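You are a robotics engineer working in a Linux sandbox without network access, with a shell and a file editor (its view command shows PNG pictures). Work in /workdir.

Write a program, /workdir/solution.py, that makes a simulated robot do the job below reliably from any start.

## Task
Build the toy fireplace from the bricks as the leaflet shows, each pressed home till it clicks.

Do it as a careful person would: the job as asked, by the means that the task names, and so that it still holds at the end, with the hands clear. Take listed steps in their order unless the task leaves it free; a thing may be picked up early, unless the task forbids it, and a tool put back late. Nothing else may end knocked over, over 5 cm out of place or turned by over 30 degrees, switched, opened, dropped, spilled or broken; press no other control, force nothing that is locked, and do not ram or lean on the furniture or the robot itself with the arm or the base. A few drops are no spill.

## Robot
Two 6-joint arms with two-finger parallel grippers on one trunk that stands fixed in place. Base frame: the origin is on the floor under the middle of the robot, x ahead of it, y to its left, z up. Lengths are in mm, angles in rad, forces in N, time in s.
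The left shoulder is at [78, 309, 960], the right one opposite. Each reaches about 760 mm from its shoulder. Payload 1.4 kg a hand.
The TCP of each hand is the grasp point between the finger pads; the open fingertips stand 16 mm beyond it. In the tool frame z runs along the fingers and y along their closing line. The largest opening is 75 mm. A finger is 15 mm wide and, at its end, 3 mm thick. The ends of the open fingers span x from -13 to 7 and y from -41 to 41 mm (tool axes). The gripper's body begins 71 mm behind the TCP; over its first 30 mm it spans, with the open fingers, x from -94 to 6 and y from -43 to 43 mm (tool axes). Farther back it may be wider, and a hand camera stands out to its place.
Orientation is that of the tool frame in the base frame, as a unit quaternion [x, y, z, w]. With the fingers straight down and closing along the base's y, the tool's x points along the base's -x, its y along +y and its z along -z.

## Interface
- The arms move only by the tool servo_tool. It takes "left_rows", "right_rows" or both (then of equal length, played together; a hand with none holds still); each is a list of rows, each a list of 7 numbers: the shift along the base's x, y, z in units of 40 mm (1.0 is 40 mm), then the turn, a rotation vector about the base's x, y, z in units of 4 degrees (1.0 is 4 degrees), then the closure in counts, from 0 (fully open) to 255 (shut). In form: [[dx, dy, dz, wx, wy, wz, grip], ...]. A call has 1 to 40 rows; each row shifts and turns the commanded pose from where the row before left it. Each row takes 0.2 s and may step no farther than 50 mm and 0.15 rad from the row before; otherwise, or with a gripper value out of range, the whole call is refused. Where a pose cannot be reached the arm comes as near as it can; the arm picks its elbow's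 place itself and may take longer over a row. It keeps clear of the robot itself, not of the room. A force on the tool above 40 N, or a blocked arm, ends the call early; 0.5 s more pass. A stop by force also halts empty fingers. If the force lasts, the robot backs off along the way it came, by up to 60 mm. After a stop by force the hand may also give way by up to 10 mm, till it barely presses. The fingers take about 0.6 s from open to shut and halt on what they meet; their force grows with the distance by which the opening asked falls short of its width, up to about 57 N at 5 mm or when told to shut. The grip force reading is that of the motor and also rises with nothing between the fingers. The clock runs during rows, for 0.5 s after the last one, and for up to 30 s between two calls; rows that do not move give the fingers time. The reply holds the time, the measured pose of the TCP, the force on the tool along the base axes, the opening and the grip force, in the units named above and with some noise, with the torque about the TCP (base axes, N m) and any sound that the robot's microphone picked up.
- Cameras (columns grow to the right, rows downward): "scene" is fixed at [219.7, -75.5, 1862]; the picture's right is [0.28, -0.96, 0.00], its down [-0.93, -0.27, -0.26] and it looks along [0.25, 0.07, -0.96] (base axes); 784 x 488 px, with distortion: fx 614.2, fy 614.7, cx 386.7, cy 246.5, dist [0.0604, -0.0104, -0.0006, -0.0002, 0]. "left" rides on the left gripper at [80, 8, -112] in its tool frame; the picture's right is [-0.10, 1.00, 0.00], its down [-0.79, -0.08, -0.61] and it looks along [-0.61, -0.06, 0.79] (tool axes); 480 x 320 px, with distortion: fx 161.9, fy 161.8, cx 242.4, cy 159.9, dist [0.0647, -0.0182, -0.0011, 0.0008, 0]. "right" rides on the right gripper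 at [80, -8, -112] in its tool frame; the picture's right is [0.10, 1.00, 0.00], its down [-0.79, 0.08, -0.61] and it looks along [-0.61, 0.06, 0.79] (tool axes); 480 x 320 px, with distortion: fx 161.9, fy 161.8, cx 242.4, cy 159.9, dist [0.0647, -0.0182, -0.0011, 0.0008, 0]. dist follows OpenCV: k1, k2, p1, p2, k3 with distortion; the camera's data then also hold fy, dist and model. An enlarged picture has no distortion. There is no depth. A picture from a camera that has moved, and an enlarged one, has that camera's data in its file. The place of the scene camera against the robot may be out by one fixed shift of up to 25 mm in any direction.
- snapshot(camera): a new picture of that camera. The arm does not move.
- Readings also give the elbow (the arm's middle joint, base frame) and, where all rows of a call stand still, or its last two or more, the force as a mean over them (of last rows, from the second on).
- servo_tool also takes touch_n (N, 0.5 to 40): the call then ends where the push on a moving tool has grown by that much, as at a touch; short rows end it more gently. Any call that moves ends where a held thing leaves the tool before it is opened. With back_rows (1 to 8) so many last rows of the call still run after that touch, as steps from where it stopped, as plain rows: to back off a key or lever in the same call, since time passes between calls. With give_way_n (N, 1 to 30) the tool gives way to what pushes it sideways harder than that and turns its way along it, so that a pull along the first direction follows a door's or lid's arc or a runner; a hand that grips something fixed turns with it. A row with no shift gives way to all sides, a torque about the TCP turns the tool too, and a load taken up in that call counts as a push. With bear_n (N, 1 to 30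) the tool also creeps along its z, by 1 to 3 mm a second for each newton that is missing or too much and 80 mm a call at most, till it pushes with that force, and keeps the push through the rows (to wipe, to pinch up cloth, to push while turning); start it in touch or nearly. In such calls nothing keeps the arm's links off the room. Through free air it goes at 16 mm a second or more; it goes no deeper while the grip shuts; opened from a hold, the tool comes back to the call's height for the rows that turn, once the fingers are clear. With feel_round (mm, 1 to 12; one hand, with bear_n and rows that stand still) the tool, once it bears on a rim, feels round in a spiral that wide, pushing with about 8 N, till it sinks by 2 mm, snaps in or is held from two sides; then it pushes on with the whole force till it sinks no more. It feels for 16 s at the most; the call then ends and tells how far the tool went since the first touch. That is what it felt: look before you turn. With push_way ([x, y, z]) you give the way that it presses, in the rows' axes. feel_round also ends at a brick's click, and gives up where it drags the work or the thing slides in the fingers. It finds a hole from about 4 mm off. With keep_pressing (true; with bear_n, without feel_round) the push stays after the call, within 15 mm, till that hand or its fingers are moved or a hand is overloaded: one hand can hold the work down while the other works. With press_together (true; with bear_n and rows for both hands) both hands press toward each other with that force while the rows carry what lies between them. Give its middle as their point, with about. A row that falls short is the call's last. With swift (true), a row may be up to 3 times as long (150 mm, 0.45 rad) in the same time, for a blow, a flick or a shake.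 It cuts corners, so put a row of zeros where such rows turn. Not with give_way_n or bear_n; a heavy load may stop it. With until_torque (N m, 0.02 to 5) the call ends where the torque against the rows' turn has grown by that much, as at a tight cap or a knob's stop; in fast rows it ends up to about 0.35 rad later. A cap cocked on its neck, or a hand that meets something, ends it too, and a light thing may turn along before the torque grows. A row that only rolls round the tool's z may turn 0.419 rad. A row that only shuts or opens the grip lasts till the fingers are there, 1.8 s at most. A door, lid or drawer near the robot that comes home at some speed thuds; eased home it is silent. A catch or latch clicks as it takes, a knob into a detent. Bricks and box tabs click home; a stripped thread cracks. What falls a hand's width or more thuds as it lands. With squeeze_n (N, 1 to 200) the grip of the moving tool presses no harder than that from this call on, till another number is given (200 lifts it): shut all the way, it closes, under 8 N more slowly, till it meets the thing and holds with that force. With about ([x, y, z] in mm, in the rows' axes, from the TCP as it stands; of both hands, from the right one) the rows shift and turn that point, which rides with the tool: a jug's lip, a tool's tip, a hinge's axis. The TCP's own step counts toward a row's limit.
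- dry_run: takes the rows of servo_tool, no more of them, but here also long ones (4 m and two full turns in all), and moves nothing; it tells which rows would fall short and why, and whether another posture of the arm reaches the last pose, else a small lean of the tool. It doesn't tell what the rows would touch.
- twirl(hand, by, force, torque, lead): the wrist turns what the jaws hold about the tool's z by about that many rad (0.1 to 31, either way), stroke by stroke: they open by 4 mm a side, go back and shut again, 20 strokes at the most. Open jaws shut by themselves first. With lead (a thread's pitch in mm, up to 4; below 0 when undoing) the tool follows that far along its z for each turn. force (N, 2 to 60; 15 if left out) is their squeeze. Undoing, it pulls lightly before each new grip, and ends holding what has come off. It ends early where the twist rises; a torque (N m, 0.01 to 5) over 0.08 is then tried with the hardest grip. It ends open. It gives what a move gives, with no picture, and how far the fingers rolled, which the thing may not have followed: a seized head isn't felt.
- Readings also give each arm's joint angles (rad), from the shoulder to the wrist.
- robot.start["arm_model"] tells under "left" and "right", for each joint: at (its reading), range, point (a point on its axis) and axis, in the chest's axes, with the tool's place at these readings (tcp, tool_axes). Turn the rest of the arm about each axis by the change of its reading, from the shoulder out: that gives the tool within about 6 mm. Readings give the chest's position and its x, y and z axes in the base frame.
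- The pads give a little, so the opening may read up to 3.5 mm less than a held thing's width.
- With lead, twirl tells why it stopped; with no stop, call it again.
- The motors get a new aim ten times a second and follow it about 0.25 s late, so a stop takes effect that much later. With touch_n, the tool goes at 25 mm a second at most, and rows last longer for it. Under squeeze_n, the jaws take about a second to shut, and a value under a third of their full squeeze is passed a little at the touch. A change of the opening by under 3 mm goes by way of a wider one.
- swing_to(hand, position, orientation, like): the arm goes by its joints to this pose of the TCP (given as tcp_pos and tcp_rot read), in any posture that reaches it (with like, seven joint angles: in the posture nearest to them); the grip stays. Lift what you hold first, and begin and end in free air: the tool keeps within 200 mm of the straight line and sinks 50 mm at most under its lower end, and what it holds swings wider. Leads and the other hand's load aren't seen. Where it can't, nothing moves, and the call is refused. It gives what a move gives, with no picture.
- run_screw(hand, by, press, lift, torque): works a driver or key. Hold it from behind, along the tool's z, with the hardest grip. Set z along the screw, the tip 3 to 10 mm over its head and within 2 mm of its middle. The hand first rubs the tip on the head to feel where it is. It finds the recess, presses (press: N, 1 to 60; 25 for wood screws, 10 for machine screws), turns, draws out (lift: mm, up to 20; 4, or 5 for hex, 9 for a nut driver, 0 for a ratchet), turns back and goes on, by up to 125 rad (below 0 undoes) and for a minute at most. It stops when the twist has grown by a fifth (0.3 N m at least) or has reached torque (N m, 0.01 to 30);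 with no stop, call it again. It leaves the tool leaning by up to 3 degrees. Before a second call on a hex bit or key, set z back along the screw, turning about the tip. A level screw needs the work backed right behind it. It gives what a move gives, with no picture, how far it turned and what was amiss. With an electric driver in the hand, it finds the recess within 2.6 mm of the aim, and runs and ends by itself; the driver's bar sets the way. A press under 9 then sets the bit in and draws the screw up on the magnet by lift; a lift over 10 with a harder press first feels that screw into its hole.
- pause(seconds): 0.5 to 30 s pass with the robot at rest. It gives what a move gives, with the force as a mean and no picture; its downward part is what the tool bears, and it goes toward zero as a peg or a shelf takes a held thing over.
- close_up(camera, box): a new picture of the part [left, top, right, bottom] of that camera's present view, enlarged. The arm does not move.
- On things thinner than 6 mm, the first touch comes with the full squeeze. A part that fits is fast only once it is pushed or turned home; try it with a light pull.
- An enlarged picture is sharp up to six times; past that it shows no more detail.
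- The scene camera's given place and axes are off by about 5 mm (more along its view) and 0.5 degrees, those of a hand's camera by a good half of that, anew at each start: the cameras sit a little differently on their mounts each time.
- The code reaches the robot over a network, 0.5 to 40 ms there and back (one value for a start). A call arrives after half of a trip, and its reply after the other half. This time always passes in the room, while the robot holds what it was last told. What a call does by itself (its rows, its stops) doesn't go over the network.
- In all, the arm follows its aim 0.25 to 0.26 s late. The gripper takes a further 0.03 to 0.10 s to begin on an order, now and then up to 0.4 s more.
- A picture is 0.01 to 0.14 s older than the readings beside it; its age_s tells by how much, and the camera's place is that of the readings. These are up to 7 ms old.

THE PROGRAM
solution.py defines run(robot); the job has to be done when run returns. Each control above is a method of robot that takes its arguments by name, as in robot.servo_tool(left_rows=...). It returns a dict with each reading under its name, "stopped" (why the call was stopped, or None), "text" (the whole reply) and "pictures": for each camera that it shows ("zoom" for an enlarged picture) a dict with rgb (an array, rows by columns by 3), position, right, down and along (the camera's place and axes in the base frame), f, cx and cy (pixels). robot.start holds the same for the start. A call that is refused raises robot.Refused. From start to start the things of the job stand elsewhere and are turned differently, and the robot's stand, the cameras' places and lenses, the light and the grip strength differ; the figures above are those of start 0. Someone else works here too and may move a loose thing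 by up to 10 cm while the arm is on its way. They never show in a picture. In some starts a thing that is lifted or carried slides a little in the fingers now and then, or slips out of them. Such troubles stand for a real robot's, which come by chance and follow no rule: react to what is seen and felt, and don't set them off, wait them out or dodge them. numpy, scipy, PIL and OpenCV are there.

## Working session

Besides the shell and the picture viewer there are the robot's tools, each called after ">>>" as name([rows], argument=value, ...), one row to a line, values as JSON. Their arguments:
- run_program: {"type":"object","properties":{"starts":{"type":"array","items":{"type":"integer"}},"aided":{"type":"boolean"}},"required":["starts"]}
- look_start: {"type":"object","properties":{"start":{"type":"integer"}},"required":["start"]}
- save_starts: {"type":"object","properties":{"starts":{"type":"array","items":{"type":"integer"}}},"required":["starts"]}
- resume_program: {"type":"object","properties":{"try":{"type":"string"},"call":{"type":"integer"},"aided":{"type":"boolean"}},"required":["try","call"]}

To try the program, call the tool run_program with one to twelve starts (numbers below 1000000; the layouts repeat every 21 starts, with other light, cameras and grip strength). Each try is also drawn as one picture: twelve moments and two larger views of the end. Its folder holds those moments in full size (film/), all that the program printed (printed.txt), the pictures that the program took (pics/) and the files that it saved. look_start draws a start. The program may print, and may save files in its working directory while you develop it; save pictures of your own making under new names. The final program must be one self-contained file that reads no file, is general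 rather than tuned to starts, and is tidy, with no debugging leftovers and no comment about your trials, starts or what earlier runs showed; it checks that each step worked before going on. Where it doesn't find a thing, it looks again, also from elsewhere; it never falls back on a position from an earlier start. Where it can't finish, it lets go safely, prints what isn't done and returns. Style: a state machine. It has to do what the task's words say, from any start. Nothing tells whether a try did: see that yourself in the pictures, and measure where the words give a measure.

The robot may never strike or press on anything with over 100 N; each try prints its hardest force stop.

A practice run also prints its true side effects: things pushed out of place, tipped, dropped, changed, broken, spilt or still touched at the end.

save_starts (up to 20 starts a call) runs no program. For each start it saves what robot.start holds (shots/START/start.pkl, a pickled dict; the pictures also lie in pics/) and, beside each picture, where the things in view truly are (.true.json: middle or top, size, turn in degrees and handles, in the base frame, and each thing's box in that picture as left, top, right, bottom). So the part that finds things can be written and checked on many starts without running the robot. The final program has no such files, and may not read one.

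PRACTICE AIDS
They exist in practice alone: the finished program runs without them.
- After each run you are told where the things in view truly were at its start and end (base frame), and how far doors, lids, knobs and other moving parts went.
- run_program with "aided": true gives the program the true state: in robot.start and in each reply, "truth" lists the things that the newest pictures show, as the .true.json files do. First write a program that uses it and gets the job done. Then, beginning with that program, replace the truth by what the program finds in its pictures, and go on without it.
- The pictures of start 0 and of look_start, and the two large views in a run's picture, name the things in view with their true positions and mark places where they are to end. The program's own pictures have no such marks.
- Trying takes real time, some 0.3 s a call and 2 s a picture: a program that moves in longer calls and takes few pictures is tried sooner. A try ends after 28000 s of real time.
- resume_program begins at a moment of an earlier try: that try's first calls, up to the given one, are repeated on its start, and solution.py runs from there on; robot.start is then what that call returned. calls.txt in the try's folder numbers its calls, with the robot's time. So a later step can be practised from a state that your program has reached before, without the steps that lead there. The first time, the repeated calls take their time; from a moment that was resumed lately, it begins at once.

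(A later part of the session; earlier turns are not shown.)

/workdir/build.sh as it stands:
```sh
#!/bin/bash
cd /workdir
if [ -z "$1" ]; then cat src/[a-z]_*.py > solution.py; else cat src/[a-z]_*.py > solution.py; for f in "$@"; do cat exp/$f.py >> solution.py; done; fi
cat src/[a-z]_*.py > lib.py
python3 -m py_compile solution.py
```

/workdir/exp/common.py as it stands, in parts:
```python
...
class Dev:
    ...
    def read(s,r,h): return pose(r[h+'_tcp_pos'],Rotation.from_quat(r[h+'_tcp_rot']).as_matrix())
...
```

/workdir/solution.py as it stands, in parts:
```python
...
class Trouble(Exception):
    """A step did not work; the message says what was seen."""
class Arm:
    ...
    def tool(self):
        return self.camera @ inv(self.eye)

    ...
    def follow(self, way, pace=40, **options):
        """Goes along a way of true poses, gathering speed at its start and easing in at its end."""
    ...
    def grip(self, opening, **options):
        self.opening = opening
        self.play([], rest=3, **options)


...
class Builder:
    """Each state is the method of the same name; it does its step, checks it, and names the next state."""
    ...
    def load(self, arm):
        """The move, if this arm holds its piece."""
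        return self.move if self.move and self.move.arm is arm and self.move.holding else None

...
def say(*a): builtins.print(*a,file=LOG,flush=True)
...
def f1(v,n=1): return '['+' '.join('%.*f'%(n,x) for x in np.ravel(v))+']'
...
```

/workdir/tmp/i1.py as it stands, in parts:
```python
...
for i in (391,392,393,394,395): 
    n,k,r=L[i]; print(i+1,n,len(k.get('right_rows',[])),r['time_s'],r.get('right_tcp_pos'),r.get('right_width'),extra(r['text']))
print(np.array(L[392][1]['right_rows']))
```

>>> run_program(starts=[1001,1002,1003,1004,1005,1006,1007,1008,1009,1010,1011,1012])

```text
start 1001: the program ran to its end; ended at 954 s after 637 calls; force stops 0; side effects: none; picture: runs/040_start1001/film.png
truly, at the start (base frame, mm): green base plate middle [489.0, -51.0, 745.0], turned -96.0 degrees; black one-by-four brick middle [601.0, 87.0, 752.0], turned -166.0 degrees; black one-by-four brick middle [603.0, -194.0, 752.0], turned -23.0 degrees; orange two-by-two sloped brick middle [444.0, -195.0, 752.0], turned 41.0 degrees; beige two-by-three building plate middle [366.0, -247.0, 745.0], turned 143.0 degrees; beige two-by-three building plate middle [346.0, -509.0, 745.0], turned 18.0 degrees; red two-by-two brick middle [410.0, 150.0, 752.0], turned -68.0 degrees; red two-by-two brick middle [378.0, 32.0, 752.0], turned 118.0 degrees; red two-by-two brick middle [486.0, 98.0, 752.0], turned 170.0 degrees; red two-by-two brick middle [554.0, -566.0, 752.0], turned -105.0 degrees; white two-by-six arch brick middle [465.0, -429.0, 752.0], turned -115.0 degrees; white one-by-two brick middle [589.0, -499.0, 752.0], turned 97.0 degrees; white one-by-two brick middle [340.0, 224.0, 752.0], turned -170.0 degrees; brown two-by-four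 building plate middle [363.0, -129.0, 745.0], turned -39.0 degrees; brown two-by-four building plate middle [466.0, 183.0, 745.0], turned -85.0 degrees; grey two-by-two sloped brick middle [434.0, -286.0, 752.0], turned 145.0 degrees
truly, at the end (base frame, mm): green base plate middle [460.0, -68.0, 745.0], turned -86.0 degrees; black one-by-four brick middle [420.0, -71.0, 777.0], turned 94.0 degrees; black one-by-four brick middle [420.0, -71.0, 758.0], turned 94.0 degrees; orange two-by-two sloped brick middle [444.0, -70.0, 758.0], turned 4.0 degrees; beige two-by-three building plate middle [474.0, -43.0, 752.0], turned 94.0 degrees; beige two-by-three building plate middle [477.0, -91.0, 752.0], turned -86.0 degrees; red two-by-two brick middle [447.0, -117.0, 777.0], turned -86.0 degrees; red two-by-two brick middle [447.0, -117.0, 758.0], turned 4.0 degrees; red two-by-two brick middle [441.0, -22.0, 758.0], turned -86.0 degrees; red two-by-two brick middle [441.0, -22.0, 777.0], turned 4.0 degrees; white two-by-six arch brick middle [444.0, -70.0, 796.0], turned -86.0 degrees; white one-by-two brick middle [448.0, -125.0, 797.0], turned -176.0 degrees; white one-by-two brick middle [440.0, -14.0, 797.0], turned -176.0 degrees; brown two-by-four building plate middle [446.0, -101.0, 809.0], turned -86.0 degrees; brown two-by-four building plate middle [442.0, -38.0, 809.0], turned -86.0 degrees; grey two-by-two sloped brick middle [445.0, -86.0, 822.0], turned -86.0 degrees
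built 19 latched 19 finished True calls 637 real 1265

start 1002: the program ran to its end; ended at 1363 s after 801 calls; force stops 0; side effects: none; picture: runs/040_start1002/film.png
truly, at the start (base frame, mm): green base plate middle [592.0, -96.0, 745.0], turned -174.0 degrees; black one-by-four brick middle [367.0, -181.0, 752.0], turned 100.0 degrees; black one-by-four brick middle [533.0, -300.0, 752.0], turned -56.0 degrees; orange two-by-two sloped brick middle [390.0, -536.0, 752.0], turned -106.0 degrees; beige two-by-three building plate middle [416.0, 65.0, 745.0], turned -59.0 degrees; beige two-by-three building plate middle [554.0, -379.0, 745.0], turned 18.0 degrees; red two-by-two brick middle [493.0, 23.0, 752.0], turned -21.0 degrees; red two-by-two brick middle [466.0, 274.0, 752.0], turned -119.0 degrees; red two-by-two brick middle [589.0, 267.0, 752.0], turned -72.0 degrees; red two-by-two brick middle [574.0, -206.0, 752.0], turned -113.0 degrees; white two-by-six arch brick middle [409.0, -277.0, 752.0], turned 143.0 degrees; white one-by-two brick middle [543.0, -532.0, 752.0], turned 19.0 degrees; white one-by-two brick middle [481.0, 333.0, 752.0], turned 145.0 degrees; brown two-by-four building plate middle [615.0, 339.0, 745.0], turned 116.0 degrees; brown two-by-four building plate middle [639.0, 108.0, 745.0], turned -141.0 degrees; grey two-by-two sloped brick middle [650.0, -281.0, 752.0], turned -159.0 degrees
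truly, at the end (base frame, mm): green base plate middle [479.0, -140.0, 745.0], turned -177.0 degrees; black one-by-four brick middle [481.0, -180.0, 777.0], turned -177.0 degrees; black one-by-four brick middle [481.0, -180.0, 758.0], turned 3.0 degrees; orange two-by-two sloped brick middle [480.0, -156.0, 758.0], turned 93.0 degrees; beige two-by-three building plate middle [502.0, -123.0, 752.0], turned 3.0 degrees; beige two-by-three building plate middle [454.0, -126.0, 752.0], turned -177.0 degrees; red two-by-two brick middle [432.0, -159.0, 758.0], turned -87.0 degrees; red two-by-two brick middle [528.0, -154.0, 777.0], turned -87.0 degrees; red two-by-two brick middle [432.0, -159.0, 777.0], turned 3.0 degrees; red two-by-two brick middle [528.0, -154.0, 758.0], turned 3.0 degrees; white two-by-six arch brick middle [480.0, -156.0, 796.0], turned -177.0 degrees; white one-by-two brick middle [424.0, -160.0, 797.0], turned -87.0 degrees; white one-by-two brick middle [536.0, -153.0, 797.0], turned -87.0 degrees; brown two-by-four building plate middle [512.0, -155.0, 809.0], turned 3.0 degrees; brown two-by-four building plate middle [448.0, -158.0, 809.0], turned 3.0 degrees; grey two-by-two sloped brick middle [496.0, -156.0, 822.0], turned 3.0 degrees
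built 19 latched 19 finished True calls 801 real 1746

start 1003: the program ran to its end; ended at 1250 s after 805 calls; force stops 0; side effects: none; picture: runs/040_start1003/film.png
truly, at the start (base frame, mm): green base plate middle [664.0, -100.0, 745.0], turned 77.0 degrees; black one-by-four brick middle [483.0, -26.0, 752.0], turned -138.0 degrees; black one-by-four brick middle [539.0, -283.0, 752.0], turned 5.0 degrees; orange two-by-two sloped brick middle [663.0, -259.0, 752.0], turned -76.0 degrees; beige two-by-three building plate middle [430.0, 387.0, 745.0], turned -54.0 degrees; beige two-by-three building plate middle [455.0, -236.0, 745.0], turned 122.0 degrees; red two-by-two brick middle [621.0, 68.0, 752.0], turned -171.0 degrees; red two-by-two brick middle [600.0, 205.0, 752.0], turned 156.0 degrees; red two-by-two brick middle [627.0, 275.0, 752.0], turned -110.0 degrees; red two-by-two brick middle [724.0, -401.0, 752.0], turned 136.0 degrees; white two-by-six arch brick middle [449.0, -117.0, 752.0], turned 24.0 degrees; white one-by-two brick middle [470.0, -381.0, 752.0], turned 122.0 degrees; white one-by-two brick middle [450.0, 238.0, 752.0], turned 42.0 degrees; brown two-by-four building plate middle [528.0, 291.0, 745.0], turned 167.0 degrees; brown two-by-four building plate middle [503.0, 86.0, 745.0], turned -80.0 degrees; grey two-by-two sloped brick middle [533.0, -498.0, 752.0], turned 130.0 degrees
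truly, at the end (base frame, mm): green base plate middle [478.0, -166.0, 745.0], turned 120.0 degrees; black one-by-four brick middle [513.0, -146.0, 777.0], turned 120.0 degrees; black one-by-four brick middle [513.0, -146.0, 758.0], turned -60.0 degrees; orange two-by-two sloped brick middle [492.0, -158.0, 758.0], turned -150.0 degrees; beige two-by-three building plate middle [477.0, -195.0, 752.0], turned -60.0 degrees; beige two-by-three building plate middle [453.0, -153.0, 752.0], turned 120.0 degrees; red two-by-two brick middle [468.0, -116.0, 777.0], turned -150.0 degrees; red two-by-two brick middle [468.0, -116.0, 758.0], turned 120.0 degrees; red two-by-two brick middle [516.0, -200.0, 777.0], turned 120.0 degrees; red two-by-two brick middle [516.0, -200.0, 758.0], turned 30.0 degrees; white two-by-six arch brick middle [492.0, -158.0, 796.0], turned -60.0 degrees; white one-by-two brick middle [464.0, -110.0, 796.0], turned -150.0 degrees; white one-by-two brick middle [520.0, -206.0, 796.0], turned 30.0 degrees; brown two-by-four building plate middle [508.0, -186.0, 809.0], turned -60.0 degrees; brown two-by-four building plate middle [476.0, -130.0, 809.0], turned 120.0 degrees; grey two-by-two sloped brick middle [500.0, -172.0, 822.0], turned -60.0 degrees
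built 19 latched 19 finished True calls 805 real 1485

start 1004: the program ran to its end; ended at 1117 s after 729 calls; force stops 0; side effects: none; picture: runs/040_start1004/film.png
truly, at the start (base frame, mm): green base plate middle [531.0, -120.0, 745.0], turned -89.0 degrees; black one-by-four brick middle [607.0, 83.0, 752.0], turned 88.0 degrees; black one-by-four brick middle [411.0, -502.0, 752.0], turned -81.0 degrees; orange two-by-two sloped brick middle [461.0, -319.0, 752.0], turned 139.0 degrees; beige two-by-three building plate middle [392.0, 70.0, 745.0], turned -95.0 degrees; beige two-by-three building plate middle [371.0, -419.0, 745.0], turned 155.0 degrees; red two-by-two brick middle [452.0, 227.0, 752.0], turned 135.0 degrees; red two-by-two brick middle [603.0, -3.0, 752.0], turned 28.0 degrees; red two-by-two brick middle [421.0, -89.0, 752.0], turned -10.0 degrees; red two-by-two brick middle [639.0, -181.0, 752.0], turned -70.0 degrees; white two-by-six arch brick middle [637.0, -295.0, 752.0], turned 161.0 degrees; white one-by-two brick middle [615.0, -453.0, 752.0], turned 167.0 degrees; white one-by-two brick middle [448.0, -35.0, 752.0], turned -162.0 degrees; brown two-by-four building plate middle [609.0, 315.0, 745.0], turned -96.0 degrees; brown two-by-four building plate middle [510.0, 100.0, 745.0], turned -146.0 degrees; grey two-by-two sloped brick middle [459.0, -545.0, 752.0], turned -178.0 degrees
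truly, at the end (base frame, mm): green base plate middle [500.0, -179.0, 745.0], turned -90.0 degrees; black one-by-four brick middle [540.0, -179.0, 777.0], turned 90.0 degrees; black one-by-four brick middle [540.0, -179.0, 758.0], turned -90.0 degrees; orange two-by-two sloped brick middle [516.0, -179.0, 758.0], turned -180.0 degrees; beige two-by-three building plate middle [484.0, -155.0, 752.0], turned -90.0 degrees; beige two-by-three building plate middle [484.0, -203.0, 752.0], turned -90.0 degrees; red two-by-two brick middle [517.0, -227.0, 758.0], turned -90.0 degrees; red two-by-two brick middle [517.0, -227.0, 777.0], turned -90.0 degrees; red two-by-two brick middle [516.0, -131.0, 758.0], turned 90.0 degrees; red two-by-two brick middle [516.0, -131.0, 777.0], turned -90.0 degrees; white two-by-six arch brick middle [517.0, -179.0, 797.0], turned 90.0 degrees; white one-by-two brick middle [517.0, -235.0, 797.0], turned 0.0 degrees; white one-by-two brick middle [516.0, -123.0, 797.0], turned 0.0 degrees; brown two-by-four building plate middle [517.0, -211.0, 809.0], turned -90.0 degrees; brown two-by-four building plate middle [516.0, -147.0, 809.0], turned -90.0 degrees; grey two-by-two sloped brick middle [517.0, -195.0, 822.0], turned -90.0 degrees
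built 19 latched 19 finished True calls 729 real 1414

start 1005: the program ran to its end; ended at 949 s after 651 calls; force stops 0; side effects: none; picture: runs/040_start1005/film.png
truly, at the start (base frame, mm): green base plate middle [396.0, 24.0, 745.0], turned 168.0 degrees; black one-by-four brick middle [555.0, 98.0, 752.0], turned -146.0 degrees; black one-by-four brick middle [660.0, -296.0, 752.0], turned -53.0 degrees; orange two-by-two sloped brick middle [434.0, -222.0, 752.0], turned -8.0 degrees; beige two-by-three building plate middle [562.0, 297.0, 745.0], turned -149.0 degrees; beige two-by-three building plate middle [376.0, -232.0, 745.0], turned 86.0 degrees; red two-by-two brick middle [510.0, 193.0, 752.0], turned -166.0 degrees; red two-by-two brick middle [585.0, 161.0, 752.0], turned 96.0 degrees; red two-by-two brick middle [343.0, 250.0, 752.0], turned -125.0 degrees; red two-by-two brick middle [477.0, -125.0, 752.0], turned -40.0 degrees; white two-by-six arch brick middle [367.0, -394.0, 752.0], turned 155.0 degrees; white one-by-two brick middle [540.0, -104.0, 752.0], turned -27.0 degrees; white one-by-two brick middle [414.0, 343.0, 752.0], turned -47.0 degrees; brown two-by-four building plate middle [594.0, 381.0, 745.0], turned -107.0 degrees; brown two-by-four building plate middle [356.0, 160.0, 745.0], turned -55.0 degrees; grey two-by-two sloped brick middle [398.0, -95.0, 752.0], turned 133.0 degrees
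truly, at the end (base frame, mm): green base plate middle [405.0, 22.0, 745.0], turned 170.0 degrees; black one-by-four brick middle [412.0, 62.0, 758.0], turned 170.0 degrees; black one-by-four brick middle [412.0, 62.0, 777.0], turned -10.0 degrees; orange two-by-two sloped brick middle [408.0, 38.0, 758.0], turned -100.0 degrees; beige two-by-three building plate middle [426.0, 2.0, 752.0], turned 170.0 degrees; beige two-by-three building plate middle [378.0, 11.0, 752.0], turned 170.0 degrees; red two-by-two brick middle [360.0, 46.0, 758.0], turned 80.0 degrees; red two-by-two brick middle [455.0, 30.0, 777.0], turned -100.0 degrees; red two-by-two brick middle [455.0, 30.0, 758.0], turned 170.0 degrees; red two-by-two brick middle [360.0, 46.0, 777.0], turned 170.0 degrees; white two-by-six arch brick middle [408.0, 38.0, 796.0], turned 170.0 degrees; white one-by-two brick middle [352.0, 48.0, 797.0], turned -100.0 degrees; white one-by-two brick middle [463.0, 28.0, 796.0], turned -100.0 degrees; brown two-by-four building plate middle [376.0, 44.0, 809.0], turned -10.0 degrees; brown two-by-four building plate middle [439.0, 33.0, 809.0], turned -10.0 degrees; grey two-by-two sloped brick middle [392.0, 41.0, 822.0], turned 170.0 degrees
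built 19 latched 19 finished True calls 651 real 1222

start 1006: the program ran to its end; ended at 1223 s after 771 calls; force stops 0; side effects: none; picture: runs/040_start1006/film.png
truly, at the start (base frame, mm): green base plate middle [472.0, 76.0, 745.0], turned 42.0 degrees; black one-by-four brick middle [671.0, 154.0, 752.0], turned -140.0 degrees; black one-by-four brick middle [500.0, -82.0, 752.0], turned -77.0 degrees; orange two-by-two sloped brick middle [401.0, -151.0, 752.0], turned 77.0 degrees; beige two-by-three building plate middle [750.0, 368.0, 745.0], turned 138.0 degrees; beige two-by-three building plate middle [568.0, -417.0, 745.0], turned -16.0 degrees; red two-by-two brick middle [506.0, 476.0, 752.0], turned 72.0 degrees; red two-by-two brick middle [633.0, 265.0, 752.0], turned 53.0 degrees; red two-by-two brick middle [639.0, 70.0, 752.0], turned -8.0 degrees; red two-by-two brick middle [561.0, -337.0, 752.0], turned 75.0 degrees; white two-by-six arch brick middle [581.0, -158.0, 752.0], turned -53.0 degrees; white one-by-two brick middle [427.0, -470.0, 752.0], turned -166.0 degrees; white one-by-two brick middle [549.0, 266.0, 752.0], turned -30.0 degrees; brown two-by-four building plate middle [534.0, 338.0, 745.0], turned -3.0 degrees; brown two-by-four building plate middle [464.0, 237.0, 745.0], turned -169.0 degrees; grey two-by-two sloped brick middle [411.0, -256.0, 752.0], turned -172.0 degrees
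truly, at the end (base frame, mm): green base plate middle [470.0, 76.0, 745.0], turned 43.0 degrees; black one-by-four brick middle [498.0, 47.0, 758.0], turned 43.0 degrees; black one-by-four brick middle [498.0, 47.0, 777.0], turned -137.0 degrees; orange two-by-two sloped brick middle [481.0, 65.0, 758.0], turned 133.0 degrees; beige two-by-three building plate middle [477.0, 104.0, 752.0], turned 43.0 degrees; beige two-by-three building plate middle [442.0, 71.0, 752.0], turned 43.0 degrees; red two-by-two brick middle [516.0, 98.0, 777.0], turned 134.0 degrees; red two-by-two brick middle [447.0, 32.0, 777.0], turned 44.0 degrees; red two-by-two brick middle [516.0, 98.0, 758.0], turned 44.0 degrees; red two-by-two brick middle [447.0, 32.0, 758.0], turned -47.0 degrees; white two-by-six arch brick middle [482.0, 65.0, 796.0], turned 43.0 degrees; white one-by-two brick middle [441.0, 26.0, 796.0], turned -47.0 degrees; white one-by-two brick middle [522.0, 103.0, 797.0], turned -46.0 degrees; brown two-by-four building plate middle [458.0, 43.0, 809.0], turned -137.0 degrees; brown two-by-four building plate middle [505.0, 87.0, 809.0], turned 43.0 degrees; grey two-by-two sloped brick middle [493.0, 75.0, 822.0], turned 43.0 degrees
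built 19 latched 19 finished True calls 771 real 1484

start 1007: the program ran to its end; ended at 1316 s after 801 calls; force stops 0; side effects: none; picture: runs/040_start1007/film.png
truly, at the start (base frame, mm): green base plate middle [490.0, -156.0, 745.0], turned -97.0 degrees; black one-by-four brick middle [353.0, -135.0, 752.0], turned -160.0 degrees; black one-by-four brick middle [612.0, -346.0, 752.0], turned -70.0 degrees; orange two-by-two sloped brick middle [409.0, -307.0, 752.0], turned 13.0 degrees; beige two-by-three building plate middle [566.0, -15.0, 745.0], turned -28.0 degrees; beige two-by-three building plate middle [350.0, -239.0, 745.0], turned 72.0 degrees; red two-by-two brick middle [464.0, 117.0, 752.0], turned -99.0 degrees; red two-by-two brick middle [391.0, -71.0, 752.0], turned 121.0 degrees; red two-by-two brick middle [380.0, 71.0, 752.0], turned -152.0 degrees; red two-by-two brick middle [331.0, -529.0, 752.0], turned 7.0 degrees; white two-by-six arch brick middle [302.0, -372.0, 752.0], turned -86.0 degrees; white one-by-two brick middle [611.0, -217.0, 752.0], turned 79.0 degrees; white one-by-two brick middle [416.0, 217.0, 752.0], turned -127.0 degrees; brown two-by-four building plate middle [486.0, -2.0, 745.0], turned 13.0 degrees; brown two-by-four building plate middle [611.0, -131.0, 745.0], turned -7.0 degrees; grey two-by-two sloped brick middle [445.0, -392.0, 752.0], turned -92.0 degrees
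truly, at the end (base frame, mm): green base plate middle [436.0, -169.0, 745.0], turned -103.0 degrees; black one-by-four brick middle [397.0, -160.0, 758.0], turned -103.0 degrees; black one-by-four brick middle [397.0, -160.0, 777.0], turned -103.0 degrees; orange two-by-two sloped brick middle [420.0, -165.0, 758.0], turned -13.0 degrees; beige two-by-three building plate middle [457.0, -149.0, 752.0], turned -103.0 degrees; beige two-by-three building plate middle [446.0, -196.0, 752.0], turned 77.0 degrees; red two-by-two brick middle [431.0, -118.0, 777.0], turned -13.0 degrees; red two-by-two brick middle [409.0, -212.0, 758.0], turned -13.0 degrees; red two-by-two brick middle [410.0, -212.0, 777.0], turned -103.0 degrees; red two-by-two brick middle [431.0, -118.0, 758.0], turned -13.0 degrees; white two-by-six arch brick middle [420.0, -165.0, 797.0], turned -103.0 degrees; white one-by-two brick middle [433.0, -110.0, 797.0], turned -13.0 degrees; white one-by-two brick middle [408.0, -220.0, 797.0], turned 167.0 degrees; brown two-by-four building plate middle [428.0, -134.0, 809.0], turned 77.0 degrees; brown two-by-four building plate middle [413.0, -196.0, 809.0], turned 77.0 degrees; grey two-by-two sloped brick middle [417.0, -181.0, 822.0], turned -103.0 degrees
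built 19 latched 19 finished True calls 801 real 1719

start 1008: the program ran to its end; ended at 1297 s after 828 calls; force stops 0; side effects: none; picture: runs/040_start1008/film.png
truly, at the start (base frame, mm): green base plate middle [513.0, -189.0, 745.0], turned 11.0 degrees; black one-by-four brick middle [440.0, 114.0, 752.0], turned 2.0 degrees; black one-by-four brick middle [504.0, -386.0, 752.0], turned 1.0 degrees; orange two-by-two sloped brick middle [650.0, -438.0, 752.0], turned -59.0 degrees; beige two-by-three building plate middle [674.0, -12.0, 745.0], turned 171.0 degrees; beige two-by-three building plate middle [436.0, -562.0, 745.0], turned 89.0 degrees; red two-by-two brick middle [426.0, 19.0, 752.0], turned 54.0 degrees; red two-by-two brick middle [413.0, 202.0, 752.0], turned -71.0 degrees; red two-by-two brick middle [575.0, -72.0, 752.0], turned -59.0 degrees; red two-by-two brick middle [544.0, -483.0, 752.0], turned 84.0 degrees; white two-by-six arch brick middle [624.0, -349.0, 752.0], turned -61.0 degrees; white one-by-two brick middle [376.0, -468.0, 752.0], turned -131.0 degrees; white one-by-two brick middle [545.0, 119.0, 752.0], turned 24.0 degrees; brown two-by-four building plate middle [535.0, 255.0, 745.0], turned -16.0 degrees; brown two-by-four building plate middle [618.0, 272.0, 745.0], turned 74.0 degrees; grey two-by-two sloped brick middle [480.0, -432.0, 752.0], turned -125.0 degrees
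truly, at the end (base frame, mm): green base plate middle [448.0, -199.0, 745.0], turned 12.0 degrees; black one-by-four brick middle [456.0, -238.0, 777.0], turned 12.0 degrees; black one-by-four brick middle [456.0, -238.0, 758.0], turned 12.0 degrees; orange two-by-two sloped brick middle [451.0, -214.0, 758.0], turned 102.0 degrees; beige two-by-three building plate middle [468.0, -178.0, 752.0], turned 12.0 degrees; beige two-by-three building plate middle [421.0, -188.0, 752.0], turned 12.0 degrees; red two-by-two brick middle [498.0, -205.0, 758.0], turned -168.0 degrees; red two-by-two brick middle [498.0, -205.0, 777.0], turned 12.0 degrees; red two-by-two brick middle [404.0, -224.0, 777.0], turned 12.0 degrees; red two-by-two brick middle [404.0, -224.0, 758.0], turned 102.0 degrees; white two-by-six arch brick middle [451.0, -214.0, 796.0], turned -168.0 degrees; white one-by-two brick middle [396.0, -226.0, 797.0], turned 102.0 degrees; white one-by-two brick middle [506.0, -203.0, 797.0], turned 102.0 degrees; brown two-by-four building plate middle [482.0, -208.0, 809.0], turned 12.0 degrees; brown two-by-four building plate middle [420.0, -221.0, 809.0], turned -168.0 degrees; grey two-by-two sloped brick middle [435.0, -218.0, 822.0], turned -168.0 degrees
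built 19 latched 19 finished True calls 828 real 1510

start 1009: the program ran to its end; ended at 1161 s after 770 calls; force stops 0; side effects: none; picture: runs/040_start1009/film.png
truly, at the start (base frame, mm): green base plate middle [524.0, -258.0, 745.0], turned -167.0 degrees; black one-by-four brick middle [374.0, 268.0, 752.0], turned 6.0 degrees; black one-by-four brick middle [410.0, -378.0, 752.0], turned -111.0 degrees; orange two-by-two sloped brick middle [472.0, -659.0, 752.0], turned 0.0 degrees; beige two-by-three building plate middle [566.0, 19.0, 745.0], turned -16.0 degrees; beige two-by-three building plate middle [580.0, -463.0, 745.0], turned 5.0 degrees; red two-by-two brick middle [469.0, 183.0, 752.0], turned -135.0 degrees; red two-by-two brick middle [412.0, -21.0, 752.0], turned 85.0 degrees; red two-by-two brick middle [408.0, 52.0, 752.0], turned 20.0 degrees; red two-by-two brick middle [587.0, -378.0, 752.0], turned -105.0 degrees; white two-by-six arch brick middle [347.0, -509.0, 752.0], turned 83.0 degrees; white one-by-two brick middle [376.0, -304.0, 752.0], turned -18.0 degrees; white one-by-two brick middle [559.0, -65.0, 752.0], turned 48.0 degrees; brown two-by-four building plate middle [375.0, -237.0, 745.0], turned -152.0 degrees; brown two-by-four building plate middle [503.0, -131.0, 745.0], turned 84.0 degrees; grey two-by-two sloped brick middle [494.0, -501.0, 752.0], turned -179.0 degrees
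truly, at the end (base frame, mm): green base plate middle [519.0, -249.0, 745.0], turned -167.0 degrees; black one-by-four brick middle [511.0, -210.0, 777.0], turned -167.0 degrees; black one-by-four brick middle [511.0, -210.0, 758.0], turned 13.0 degrees; orange two-by-two sloped brick middle [516.0, -233.0, 758.0], turned -77.0 degrees; beige two-by-three building plate middle [546.0, -259.0, 752.0], turned 13.0 degrees; beige two-by-three building plate middle [499.0, -270.0, 752.0], turned -167.0 degrees; red two-by-two brick middle [563.0, -223.0, 777.0], turned 13.0 degrees; red two-by-two brick middle [469.0, -244.0, 758.0], turned 13.0 degrees; red two-by-two brick middle [563.0, -223.0, 758.0], turned -167.0 degrees; red two-by-two brick middle [469.0, -244.0, 777.0], turned -77.0 degrees; white two-by-six arch brick middle [516.0, -233.0, 796.0], turned -168.0 degrees; white one-by-two brick middle [461.0, -245.0, 797.0], turned 102.0 degrees; white one-by-two brick middle [570.0, -221.0, 796.0], turned 103.0 degrees; brown two-by-four building plate middle [547.0, -226.0, 809.0], turned -168.0 degrees; brown two-by-four building plate middle [485.0, -240.0, 809.0], turned 12.0 degrees; grey two-by-two sloped brick middle [500.0, -237.0, 822.0], turned -168.0 degrees
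built 19 latched 19 finished True calls 770 real 1390

start 1010: the program ran to its end; ended at 1229 s after 790 calls; force stops 0; side effects: none; picture: runs/040_start1010/film.png
truly, at the start (base frame, mm): green base plate middle [531.0, -170.0, 745.0], turned -89.0 degrees; black one-by-four brick middle [405.0, 37.0, 752.0], turned 88.0 degrees; black one-by-four brick middle [539.0, -359.0, 752.0], turned -106.0 degrees; orange two-by-two sloped brick middle [475.0, -375.0, 752.0], turned 86.0 degrees; beige two-by-three building plate middle [491.0, -30.0, 745.0], turned 4.0 degrees; beige two-by-three building plate middle [423.0, -45.0, 745.0], turned 90.0 degrees; red two-by-two brick middle [708.0, 96.0, 752.0], turned -79.0 degrees; red two-by-two brick middle [463.0, 301.0, 752.0], turned -17.0 degrees; red two-by-two brick middle [590.0, 37.0, 752.0], turned 1.0 degrees; red two-by-two brick middle [621.0, -210.0, 752.0], turned 72.0 degrees; white two-by-six arch brick middle [371.0, -365.0, 752.0], turned -115.0 degrees; white one-by-two brick middle [381.0, -262.0, 752.0], turned 137.0 degrees; white one-by-two brick middle [650.0, -35.0, 752.0], turned -167.0 degrees; brown two-by-four building plate middle [426.0, 214.0, 745.0], turned -38.0 degrees; brown two-by-four building plate middle [406.0, -151.0, 745.0], turned -64.0 degrees; grey two-by-two sloped brick middle [454.0, -485.0, 752.0], turned -26.0 degrees
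truly, at the end (base frame, mm): green base plate middle [500.0, -170.0, 745.0], turned -90.0 degrees; black one-by-four brick middle [540.0, -169.0, 777.0], turned -90.0 degrees; black one-by-four brick middle [539.0, -169.0, 758.0], turned 90.0 degrees; orange two-by-two sloped brick middle [516.0, -169.0, 758.0], turned -180.0 degrees; beige two-by-three building plate middle [484.0, -194.0, 752.0], turned -90.0 degrees; beige two-by-three building plate middle [483.0, -146.0, 752.0], turned 90.0 degrees; red two-by-two brick middle [516.0, -217.0, 777.0], turned 0.0 degrees; red two-by-two brick middle [515.0, -121.0, 758.0], turned 90.0 degrees; red two-by-two brick middle [515.0, -121.0, 777.0], turned -90.0 degrees; red two-by-two brick middle [516.0, -217.0, 758.0], turned 90.0 degrees; white two-by-six arch brick middle [515.0, -169.0, 796.0], turned -90.0 degrees; white one-by-two brick middle [516.0, -225.0, 796.0], turned 0.0 degrees; white one-by-two brick middle [515.0, -113.0, 796.0], turned 0.0 degrees; brown two-by-four building plate middle [516.0, -201.0, 809.0], turned -90.0 degrees; brown two-by-four building plate middle [515.0, -137.0, 809.0], turned 90.0 degrees; grey two-by-two sloped brick middle [515.0, -153.0, 822.0], turned 90.0 degrees
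built 19 latched 19 finished True calls 790 real 1555

start 1011: the program ran to its end; ended at 1191 s after 755 calls; force stops 0; side effects: none; picture: runs/040_start1011/film.png
truly, at the start (base frame, mm): green base plate middle [506.0, -114.0, 745.0], turned 97.0 degrees; black one-by-four brick middle [689.0, 91.0, 752.0], turned 13.0 degrees; black one-by-four brick middle [404.0, -231.0, 752.0], turned -67.0 degrees; orange two-by-two sloped brick middle [374.0, -543.0, 752.0], turned 51.0 degrees; beige two-by-three building plate middle [562.0, 113.0, 745.0], turned 146.0 degrees; beige two-by-three building plate middle [504.0, -548.0, 745.0], turned 65.0 degrees; red two-by-two brick middle [485.0, 170.0, 752.0], turned -47.0 degrees; red two-by-two brick middle [569.0, 216.0, 752.0], turned -173.0 degrees; red two-by-two brick middle [557.0, 299.0, 752.0], turned -21.0 degrees; red two-by-two brick middle [425.0, -426.0, 752.0], turned -35.0 degrees; white two-by-six arch brick middle [540.0, -313.0, 752.0], turned -160.0 degrees; white one-by-two brick middle [397.0, -155.0, 752.0], turned -112.0 degrees; white one-by-two brick middle [408.0, -85.0, 752.0], turned 168.0 degrees; brown two-by-four building plate middle [466.0, 247.0, 745.0], turned -80.0 degrees; brown two-by-four building plate middle [608.0, -36.0, 745.0], turned -105.0 degrees; grey two-by-two sloped brick middle [417.0, -364.0, 752.0], turned -104.0 degrees
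truly, at the end (base frame, mm): green base plate middle [500.0, -119.0, 745.0], turned 96.0 degrees; black one-by-four brick middle [539.0, -115.0, 777.0], turned -84.0 degrees; black one-by-four brick middle [539.0, -115.0, 758.0], turned 96.0 degrees; orange two-by-two sloped brick middle [515.0, -117.0, 758.0], turned -174.0 degrees; beige two-by-three building plate middle [481.0, -96.0, 752.0], turned -84.0 degrees; beige two-by-three building plate middle [486.0, -144.0, 752.0], turned 96.0 degrees; red two-by-two brick middle [520.0, -165.0, 758.0], turned -84.0 degrees; red two-by-two brick middle [511.0, -69.0, 777.0], turned -175.0 degrees; red two-by-two brick middle [520.0, -165.0, 777.0], turned -175.0 degrees; red two-by-two brick middle [511.0, -69.0, 758.0], turned 6.0 degrees; white two-by-six arch brick middle [515.0, -117.0, 796.0], turned 96.0 degrees; white one-by-two brick middle [510.0, -61.0, 796.0], turned -175.0 degrees; white one-by-two brick middle [521.0, -173.0, 796.0], turned 6.0 degrees; brown two-by-four building plate middle [519.0, -149.0, 809.0], turned -84.0 degrees; brown two-by-four building plate middle [512.0, -85.0, 809.0], turned -84.0 degrees; grey two-by-two sloped brick middle [517.0, -133.0, 822.0], turned -84.0 degrees
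built 19 latched 19 finished True calls 755 real 1465

start 1012: the program ran to its end; ended at 1084 s after 713 calls; force stops 0; side effects: none; picture: runs/040_start1012/film.png
truly, at the start (base frame, mm): green base plate middle [402.0, 6.0, 745.0], turned 176.0 degrees; black one-by-four brick middle [260.0, 360.0, 752.0], turned 132.0 degrees; black one-by-four brick middle [287.0, -416.0, 752.0], turned 55.0 degrees; orange two-by-two sloped brick middle [262.0, -335.0, 752.0], turned -6.0 degrees; beige two-by-three building plate middle [476.0, 154.0, 745.0], turned 92.0 degrees; beige two-by-three building plate middle [438.0, -117.0, 745.0], turned -73.0 degrees; red two-by-two brick middle [262.0, 171.0, 752.0], turned -134.0 degrees; red two-by-two brick middle [578.0, 263.0, 752.0], turned 104.0 degrees; red two-by-two brick middle [544.0, 363.0, 752.0], turned 102.0 degrees; red two-by-two brick middle [400.0, -246.0, 752.0], turned -154.0 degrees; white two-by-six arch brick middle [511.0, -244.0, 752.0], turned -171.0 degrees; white one-by-two brick middle [558.0, -74.0, 752.0], turned 167.0 degrees; white one-by-two brick middle [523.0, 220.0, 752.0], turned 51.0 degrees; brown two-by-four building plate middle [275.0, 432.0, 745.0], turned -11.0 degrees; brown two-by-four building plate middle [357.0, 225.0, 745.0], turned -61.0 degrees; grey two-by-two sloped brick middle [278.0, -68.0, 752.0], turned -97.0 degrees
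truly, at the end (base frame, mm): green base plate middle [412.0, 78.0, 745.0], turned 177.0 degrees; black one-by-four brick middle [414.0, 118.0, 758.0], turned 177.0 degrees; black one-by-four brick middle [414.0, 118.0, 777.0], turned -3.0 degrees; orange two-by-two sloped brick middle [413.0, 94.0, 758.0], turned -93.0 degrees; beige two-by-three building plate middle [435.0, 61.0, 752.0], turned -3.0 degrees; beige two-by-three building plate middle [387.0, 63.0, 752.0], turned -3.0 degrees; red two-by-two brick middle [365.0, 97.0, 758.0], turned 177.0 degrees; red two-by-two brick middle [365.0, 97.0, 777.0], turned -93.0 degrees; red two-by-two brick middle [461.0, 91.0, 758.0], turned -93.0 degrees; red two-by-two brick middle [461.0, 91.0, 777.0], turned 87.0 degrees; white two-by-six arch brick middle [413.0, 94.0, 796.0], turned 177.0 degrees; white one-by-two brick middle [469.0, 91.0, 796.0], turned 87.0 degrees; white one-by-two brick middle [357.0, 97.0, 797.0], turned -93.0 degrees; brown two-by-four building plate middle [445.0, 92.0, 809.0], turned -3.0 degrees; brown two-by-four building plate middle [381.0, 96.0, 809.0], turned -3.0 degrees; grey two-by-two sloped brick middle [429.0, 93.0, 822.0], turned -3.0 degrees
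built 19 latched 19 finished True calls 713 real 1304
```

```bash
cd /workdir; cp -r src src040; ./py st.py 040 | grep -v "fireplace is built" | cut -c1-330; grep -c PERCHED runs/040_*/log.txt | sed 's/runs.040_start//; s/.log.txt//' | tr '\n' ' '
```

```text
040_start1001 gre~:D bla:P bla:P ora:pOR bei:n|P bei:|P red:pnP red:P red~: red:nP red:P whi:P whi:P whi:nnnP bro:P bro:nnP gre:pR gre:pR yel:P yel:n gre:P
040_start1002 gre~: gre~:D bla:P bla:P ora:nnnpnpR bei:n|P bei:|nP red:P red:P red~: red:P red:P whi:! whi:P whi:P whi~: whi:P bro~: bro:nP bro~: bro:P gre:P gre~: gre:npR yel~: yel:nnnP gre:nnP yel~: yel:nP
      381 !! PICK: the white 1x2 brick is not where it was
040_start1003 whi~: gre~:D red~:K bla:nnP bla:nnP ora~: ora:pnP bei:|P bei~: bei:|P red:nnnnnpOR red~:! red~: red:P red~: red:pnpnpnpnpP red~: red:nnP whi:P whi:P whi~: whi:P bro~: bro:P bro~: bro:nP gre:P gre:P yel:P yel~: yel:P gre:P
      335 !! PICK: the red 2x2 brick is not where it was
040_start1004 gre~:D bla:P bla~: bla:P ora:P bei:|P bei:nn|nP red:P red~: red:pnpnpr|nP red:nnnpR red~: red:P whi:P whi~: whi:P whi~: whi:P bro~: bro:nP bro~: bro:P gre:P gre:P yel:P gre:P yel~: yel:P
040_start1005 bla:P bla~: bla:P ora~: ora:nP bei:|P bei:|P red:P red:P red:P red:nP whi:nnP whi:P whi:nnP bro:nP bro:nnP gre:P gre~: gre:pr| gre:nP yel:nP yel:n
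040_start1006 red~: bla~:K! bla~:K bla~: bei~:K bla:nnnP bla:nP ora:nP bei:|P bei~: bei:|P red:pnP red:P red:P red:OpR whi:P whi~: whi:P whi:npnP bro:P bro:P gre~: gre:P gre~: gre:npOr|P yel:npn gre~: gre:nP yel:P
      110 !! RAKE: the black 1x4 brick is not where it was
040_start1007 whi~: bro~: bla:P bla:nnnnP ora:pR bei:|P bei~: bei:|P red:pOr|P red:pR red:nP red~: red:nnP whi~: whi:P whi:P whi~: whi:P bro:P bro:nP gre:P gre~: gre:OpR gre:nnOpR yel~: yel:nn yel~: yel:n
040_start1008 gre~:D yel~: bei~:K ora~:K bla:nP bla~: bla:nnP ora~: ora:P bei:|P bei~: bei:|nP red:P red:nP red~: red:pnP red~: red:nnP whi:nnnP whi~: whi:P whi~: whi:P bro~: bro:nP bro~: bro:P gre:P gre:pr|P gre:P yel:nPO|n yel~: yel:P
040_start1009 bla:P bla~: bla:nP ora~: ora:nnnnP bei:nn|P bei~: bei:O|Opr|pr|pr|pr|pr|P|P red:P red:P red:P red~: red:P whi:nnnP whi:P whi~: whi:P bro:nnP bro:nnnP gre:P gre:OpR gre:P yel:pnn yel~: yel:OnP
040_start1010 gre~:D gre~: red~:K bla:P bla:nP ora:P bei:|P whi~: bei:n|P red~: red:pnpnpnP red:P red~: red:nnnpnpnpnP red~: red:P whi:nP whi:nP whi:nP bro:P bro~: bro:P gre:P gre~: gre:pR yel~: yel:nn gre:P yel~: yel:nP
040_start1011 gre~: bro~: bla~:K bla:nP bla~: bla:P ora:P bei:|P bei~: bei:n|nP red:P red~: red:P red~: red:P red~: red:! red:P whi:P whi:P whi:P bro:P bro~: bro:P gre:pOR gre:pOr|P yel:nn gre:nnnP yel:nn
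      444 !! PICK: the red 2x2 brick is not where it was
040_start1012 gre~:D bla:P bla~: bla:nP ora~: ora:P bei:|P bei:n|P red:P red:P red:nP red~: red:pnpnpnpnP whi:P whi:nP whi~: whi:P bro:P bro:P gre:P gre:OpR gre:P yel:nP yel:P
      40 !! CALIBRATE: the sights of the base plate do not agree
1001:0 1002:0 1003:0 1004:0 1005:0 1006:0 1007:1 1008:0 1009:0 1010:0 1011:0 1012:0 
```

```bash
cd /workdir && sed -n '/^class Arm/,$p' src/d_arm.py | sed -n '/def play/,/def look(/p' | head -120; cat exp/rec.py
```

```text
    def play(self, reads, rest=1, free=True):
        """Steps through the poses (as read), then stands for some rows.

        In free air, the way the arm comes to rest off its command is learnt and allowed for in the next move.
        """
        closure = float(np.clip(255 * (1 - self.opening / WIDEST), 0, 255))
        rows = []
        for read in reads:
            step, spin = (read - self.aim)[:3, 3], to_twist(read @ inv(self.aim))[3:]
            count = int(max(norm(step) / 45, norm(spin) / 0.14)) + 1
            rows += [np.r_[step / 40 / count, spin / (4 * DEG) / count, closure].tolist()] * count
            self.aim = read
        rows += [[0.0] * 6 + [closure]] * rest
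        for first in range(0, len(rows), 40):
            try:
                reply = self.robot.servo_tool(**{self.side + "_rows": rows[first:first + 40]})
            except self.robot.Refused as refusal:
                self.aim = self.read
                raise Trouble(str(refusal)) from None
            self.note(reply)
            if reply["stopped"] or (reads and "out of reach" in reply["text"]):
                self.missed += [] if reply["stopped"] else [self.aim]
                self.aim = self.read
                raise Trouble(reply["stopped"] or f"the {self.side} arm fell short")
        if free:
            self.aim = between(self.aim, self.read, 0.5 if norm((self.aim - self.read)[:3, 3]) < 5 else 1)

    def follow(self, way, pace=40, **options):
        """Goes along a way of true poses, gathering speed at its start and easing in at its end."""
        way = [self.tool] + list(way)
        legs = [max(norm((b - a)[:3, 3]) / pace, norm(to_twist(b @ inv(a))[3:]) / 0.13, 1e-6)
                for a, b in zip(way, way[1:])]
        marks, steps = np.r_[0, np.cumsum(legs)], np.zeros(1)
        while steps.sum() < marks[-1]:
            rows = np.arange(len(steps) + 1.0)
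            steps = np.minimum(np.minimum(0.4 + 0.35 * rows, 0.1 + 0.25 * rows[::-1]), 1)
        along = np.interp(np.cumsum(steps) / steps.sum() * marks[-1], marks, np.arange(len(way)))
        poses = [between(way[int(t)], way[int(t) + 1], t % 1) for t in np.minimum(along, len(legs) - 1e-9)]
        self.play([self.reading_for(tool) for tool in poses], **options)

    def raised(self, tool, height):
        """The pose lifted to the height, and drawn in toward the shoulder as far as the arm needs."""
        inward = np.r_[unit(self.chain.foot - tool[:2, 3]), 0]
        rise = max(0, height - tool[2, 3])
        tries = np.array([shift(*inward * pull + UP * rise * share) @ tool
                          for share in (1, 0.75, 0.5, 0.25) for pull in np.linspace(0, 1.5 * rise * share, 25)])
        return next(iter(tries[self.room(tries) > min(0.05, self.room(tool))]), tool)

    def lift(self, rise, ahead=0.0):
        tool = self.tool
        way = [shift(x=ahead * share) @ backed_off(tool, rise * share) for share in (0.3, 0.65, 1)]
        self.follow([step if self.room(step) > 0.05 else self.raised(tool, step[2, 3]) for step in way], pace=15)

    def swing(self, end, height):
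        """A way up to the height, round by an even turn of all joints, and down to the end."""
        a, b = self.raised(self.tool, height), self.raised(end, height)
        qa, qb = self.chain.joints(a), self.chain.joints(b)
        count = int(max(norm((b - a)[:3, 3]) / 20, np.abs(qb - qa).max() / 0.12)) + 2
        way = [a]
        for t in np.linspace(0, 1, count)[1:-1]:
            tool = self.raised(self.chain.forward(qa + (qb - qa) * t)[0], min(a[2, 3], b[2, 3]))
            way.append(shift(x=max(0, intrusion(tool) - (1 - t) * intrusion(a) - t * intrusion(b))) @ tool)
        return way + [b, end]

    def leaning(self, read, force, point):
        """The command with which the soft joints, standing at this pose, put the force on the point."""
        q = self.chain.joints(read)
        _, points, axes = self.chain.forward(q)
        torques = dot(axes, np.cross(carry(read, point) - points, force))
        for share in (1, 0.8, 0.6, 0.4, 0.2, 0):
            command = self.chain.forward(q + torques / self.STIFFNESS * np.r_[1, 1, 1, share, share, share])[0]
            if self.chain.room(command) > 0.01:
                break
        return command

    def stroke(self, way):
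        """Goes along a way of true poses, bearing down lightly with the fingertips."""
        self.play([self.leaning(self.reading_for(tool), -3 * UP, TIP * UP) for tool in way], free=False)

    def grip(self, opening, **options):
        self.opening = opening
        self.play([], rest=3, **options)


def fit_errors(sights, base):
    """Fits each arm's errors and the base plate's pose to sights of it: (arm, reading, pose in the camera)."""
    arms = list(dict.fromkeys(arm for arm, _, _ in sights))
    size = len(Arm.LIKELY)
    scale = np.array([1.2, 1.2, 1.5, 7 / DEG, 7 / DEG, 7 / DEG])
    level = lambda v: shift(*base[:3, 3] + v[:3]) @ turn(z=yaw_of(base) + v[3] * DEG)

    def misfit(sight, own, common):
        arm, read, seen = sight
        return to_twist(inv(level(common)) @ arm.camera_at(read, own * Arm.LIKELY) @ seen) * scale

    x = np.zeros(size * len(arms) + 4)
    for round_ in range(4):
        tie = np.r_[np.ones(len(x) - 4), np.zeros(4)]
        A, b, misfits = np.diag(tie), -tie * x, []
        for sight in sights:
            used = np.r_[arms.index(sight[0]) * size + np.arange(size), len(x) - 4 + np.arange(4)]
            off = misfit(sight, *np.split(x[used], [size]))
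            J = np.array([misfit(sight, *np.split(x[used] + d, [size])) - off for d in 0.01 * np.eye(size + 4)]).T * 100
            weight = 1 / (1 + dot(off, off) / 25) if round_ > 1 else 1
            A[np.ix_(used, used)] += weight * J.T @ J
            b[used] -= weight * J.T @ off
            misfits.append(norm(off))
        x += np.linalg.solve(A, b)
    for k, arm in enumerate(arms):
        arm.errors = x[k * size:(k + 1) * size] * Arm.LIKELY
    return level(x[-4:]), np.array(misfits)



import pickle, time
class Rec:
    def __init__(s, robot):
        s._r=robot; s.start=robot.start; s.Refused=robot.Refused; s.log=[]
    def __getattr__(s,name):
        def f(**k):
            r=getattr(s._r,name)(**k)
            q=dict(r)
            if q.get('pictures'):
                q['pictures']={c:dict(p,rgb=None) for c,p in q['pictures'].items()}
            s.log.append((name,k,q))
            return r
        return f
    def save(s): pickle.dump((s.start,s.log),open('log.pkl','wb'))
np.set_printoptions(precision=2,suppress=True,linewidth=170)
def tw(T): return to_twist(T)/[1,1,1,DEG,DEG,DEG]
def extra(t): return [l for l in t.split('\n') if l and not l.startswith(('left_','right_','time','chest')) and 'allow a turn' not in l]
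def draw(fits,name,k=2):
    pic=fits[0].outline.picture
    im=cv2.resize(pic.rgb[:,:,::-1],None,fx=k,fy=k,interpolation=cv2.INTER_CUBIC)
    for f in fits:
        if not len(f.outline): continue
        _,px,_=f.outline.drawn(f.T)
        for p,v in zip(px,f.support):
            q=((p+.5)*k-.5).round().astype(int)
            if 0<=q[0]<im.shape[1]-1 and 0<=q[1]<im.shape[0]-1: im[q[1]:q[1]+2,q[0]:q[0]+2]=(255,255,0) if v>.3 else (255,0,255)
    if name: cv2.imwrite(name+'.jpg',im)
    return im
```

```bash
cd /workdir && cat > exp/drop2.py <<'E'
_cruise=Builder.cruise; DROP={}
def cruise_(b,arm,end):
    m=b.load(arm)
    if b.site and not DROP:
        DROP['dice']=np.random.default_rng(int(abs(sum(REC.start['right_tcp_pos']))*10)); DROP['at']=set(DROP['dice'].choice(19,4,replace=False)); say('drops at',DROP['at'])
    if not(m and m.goal and len(b.site.built) in DROP['at']): return _cruise(b,arm,end)
    DROP['at'].remove(len(b.site.built))
    def cut(way,**k):
        del arm.follow; arm.follow(way[:DROP['dice'].integers(1,len(way)+1)],**k)
    arm.follow=cut; _cruise(b,arm,end)
    arm.grip(arm.width+12); arm.opening=0
    raise Trouble('TEST DROP of %s at %s'%(m.piece.shape.name,f1(arm.tool[:3,3],0)))
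Builder.cruise=cruise_
CFG['calls']=1700
E
./build.sh rec dbg cfg drop2 && ./py -c "import ast;ast.parse(open('solution.py').read())"
```

```text
(no output)
```

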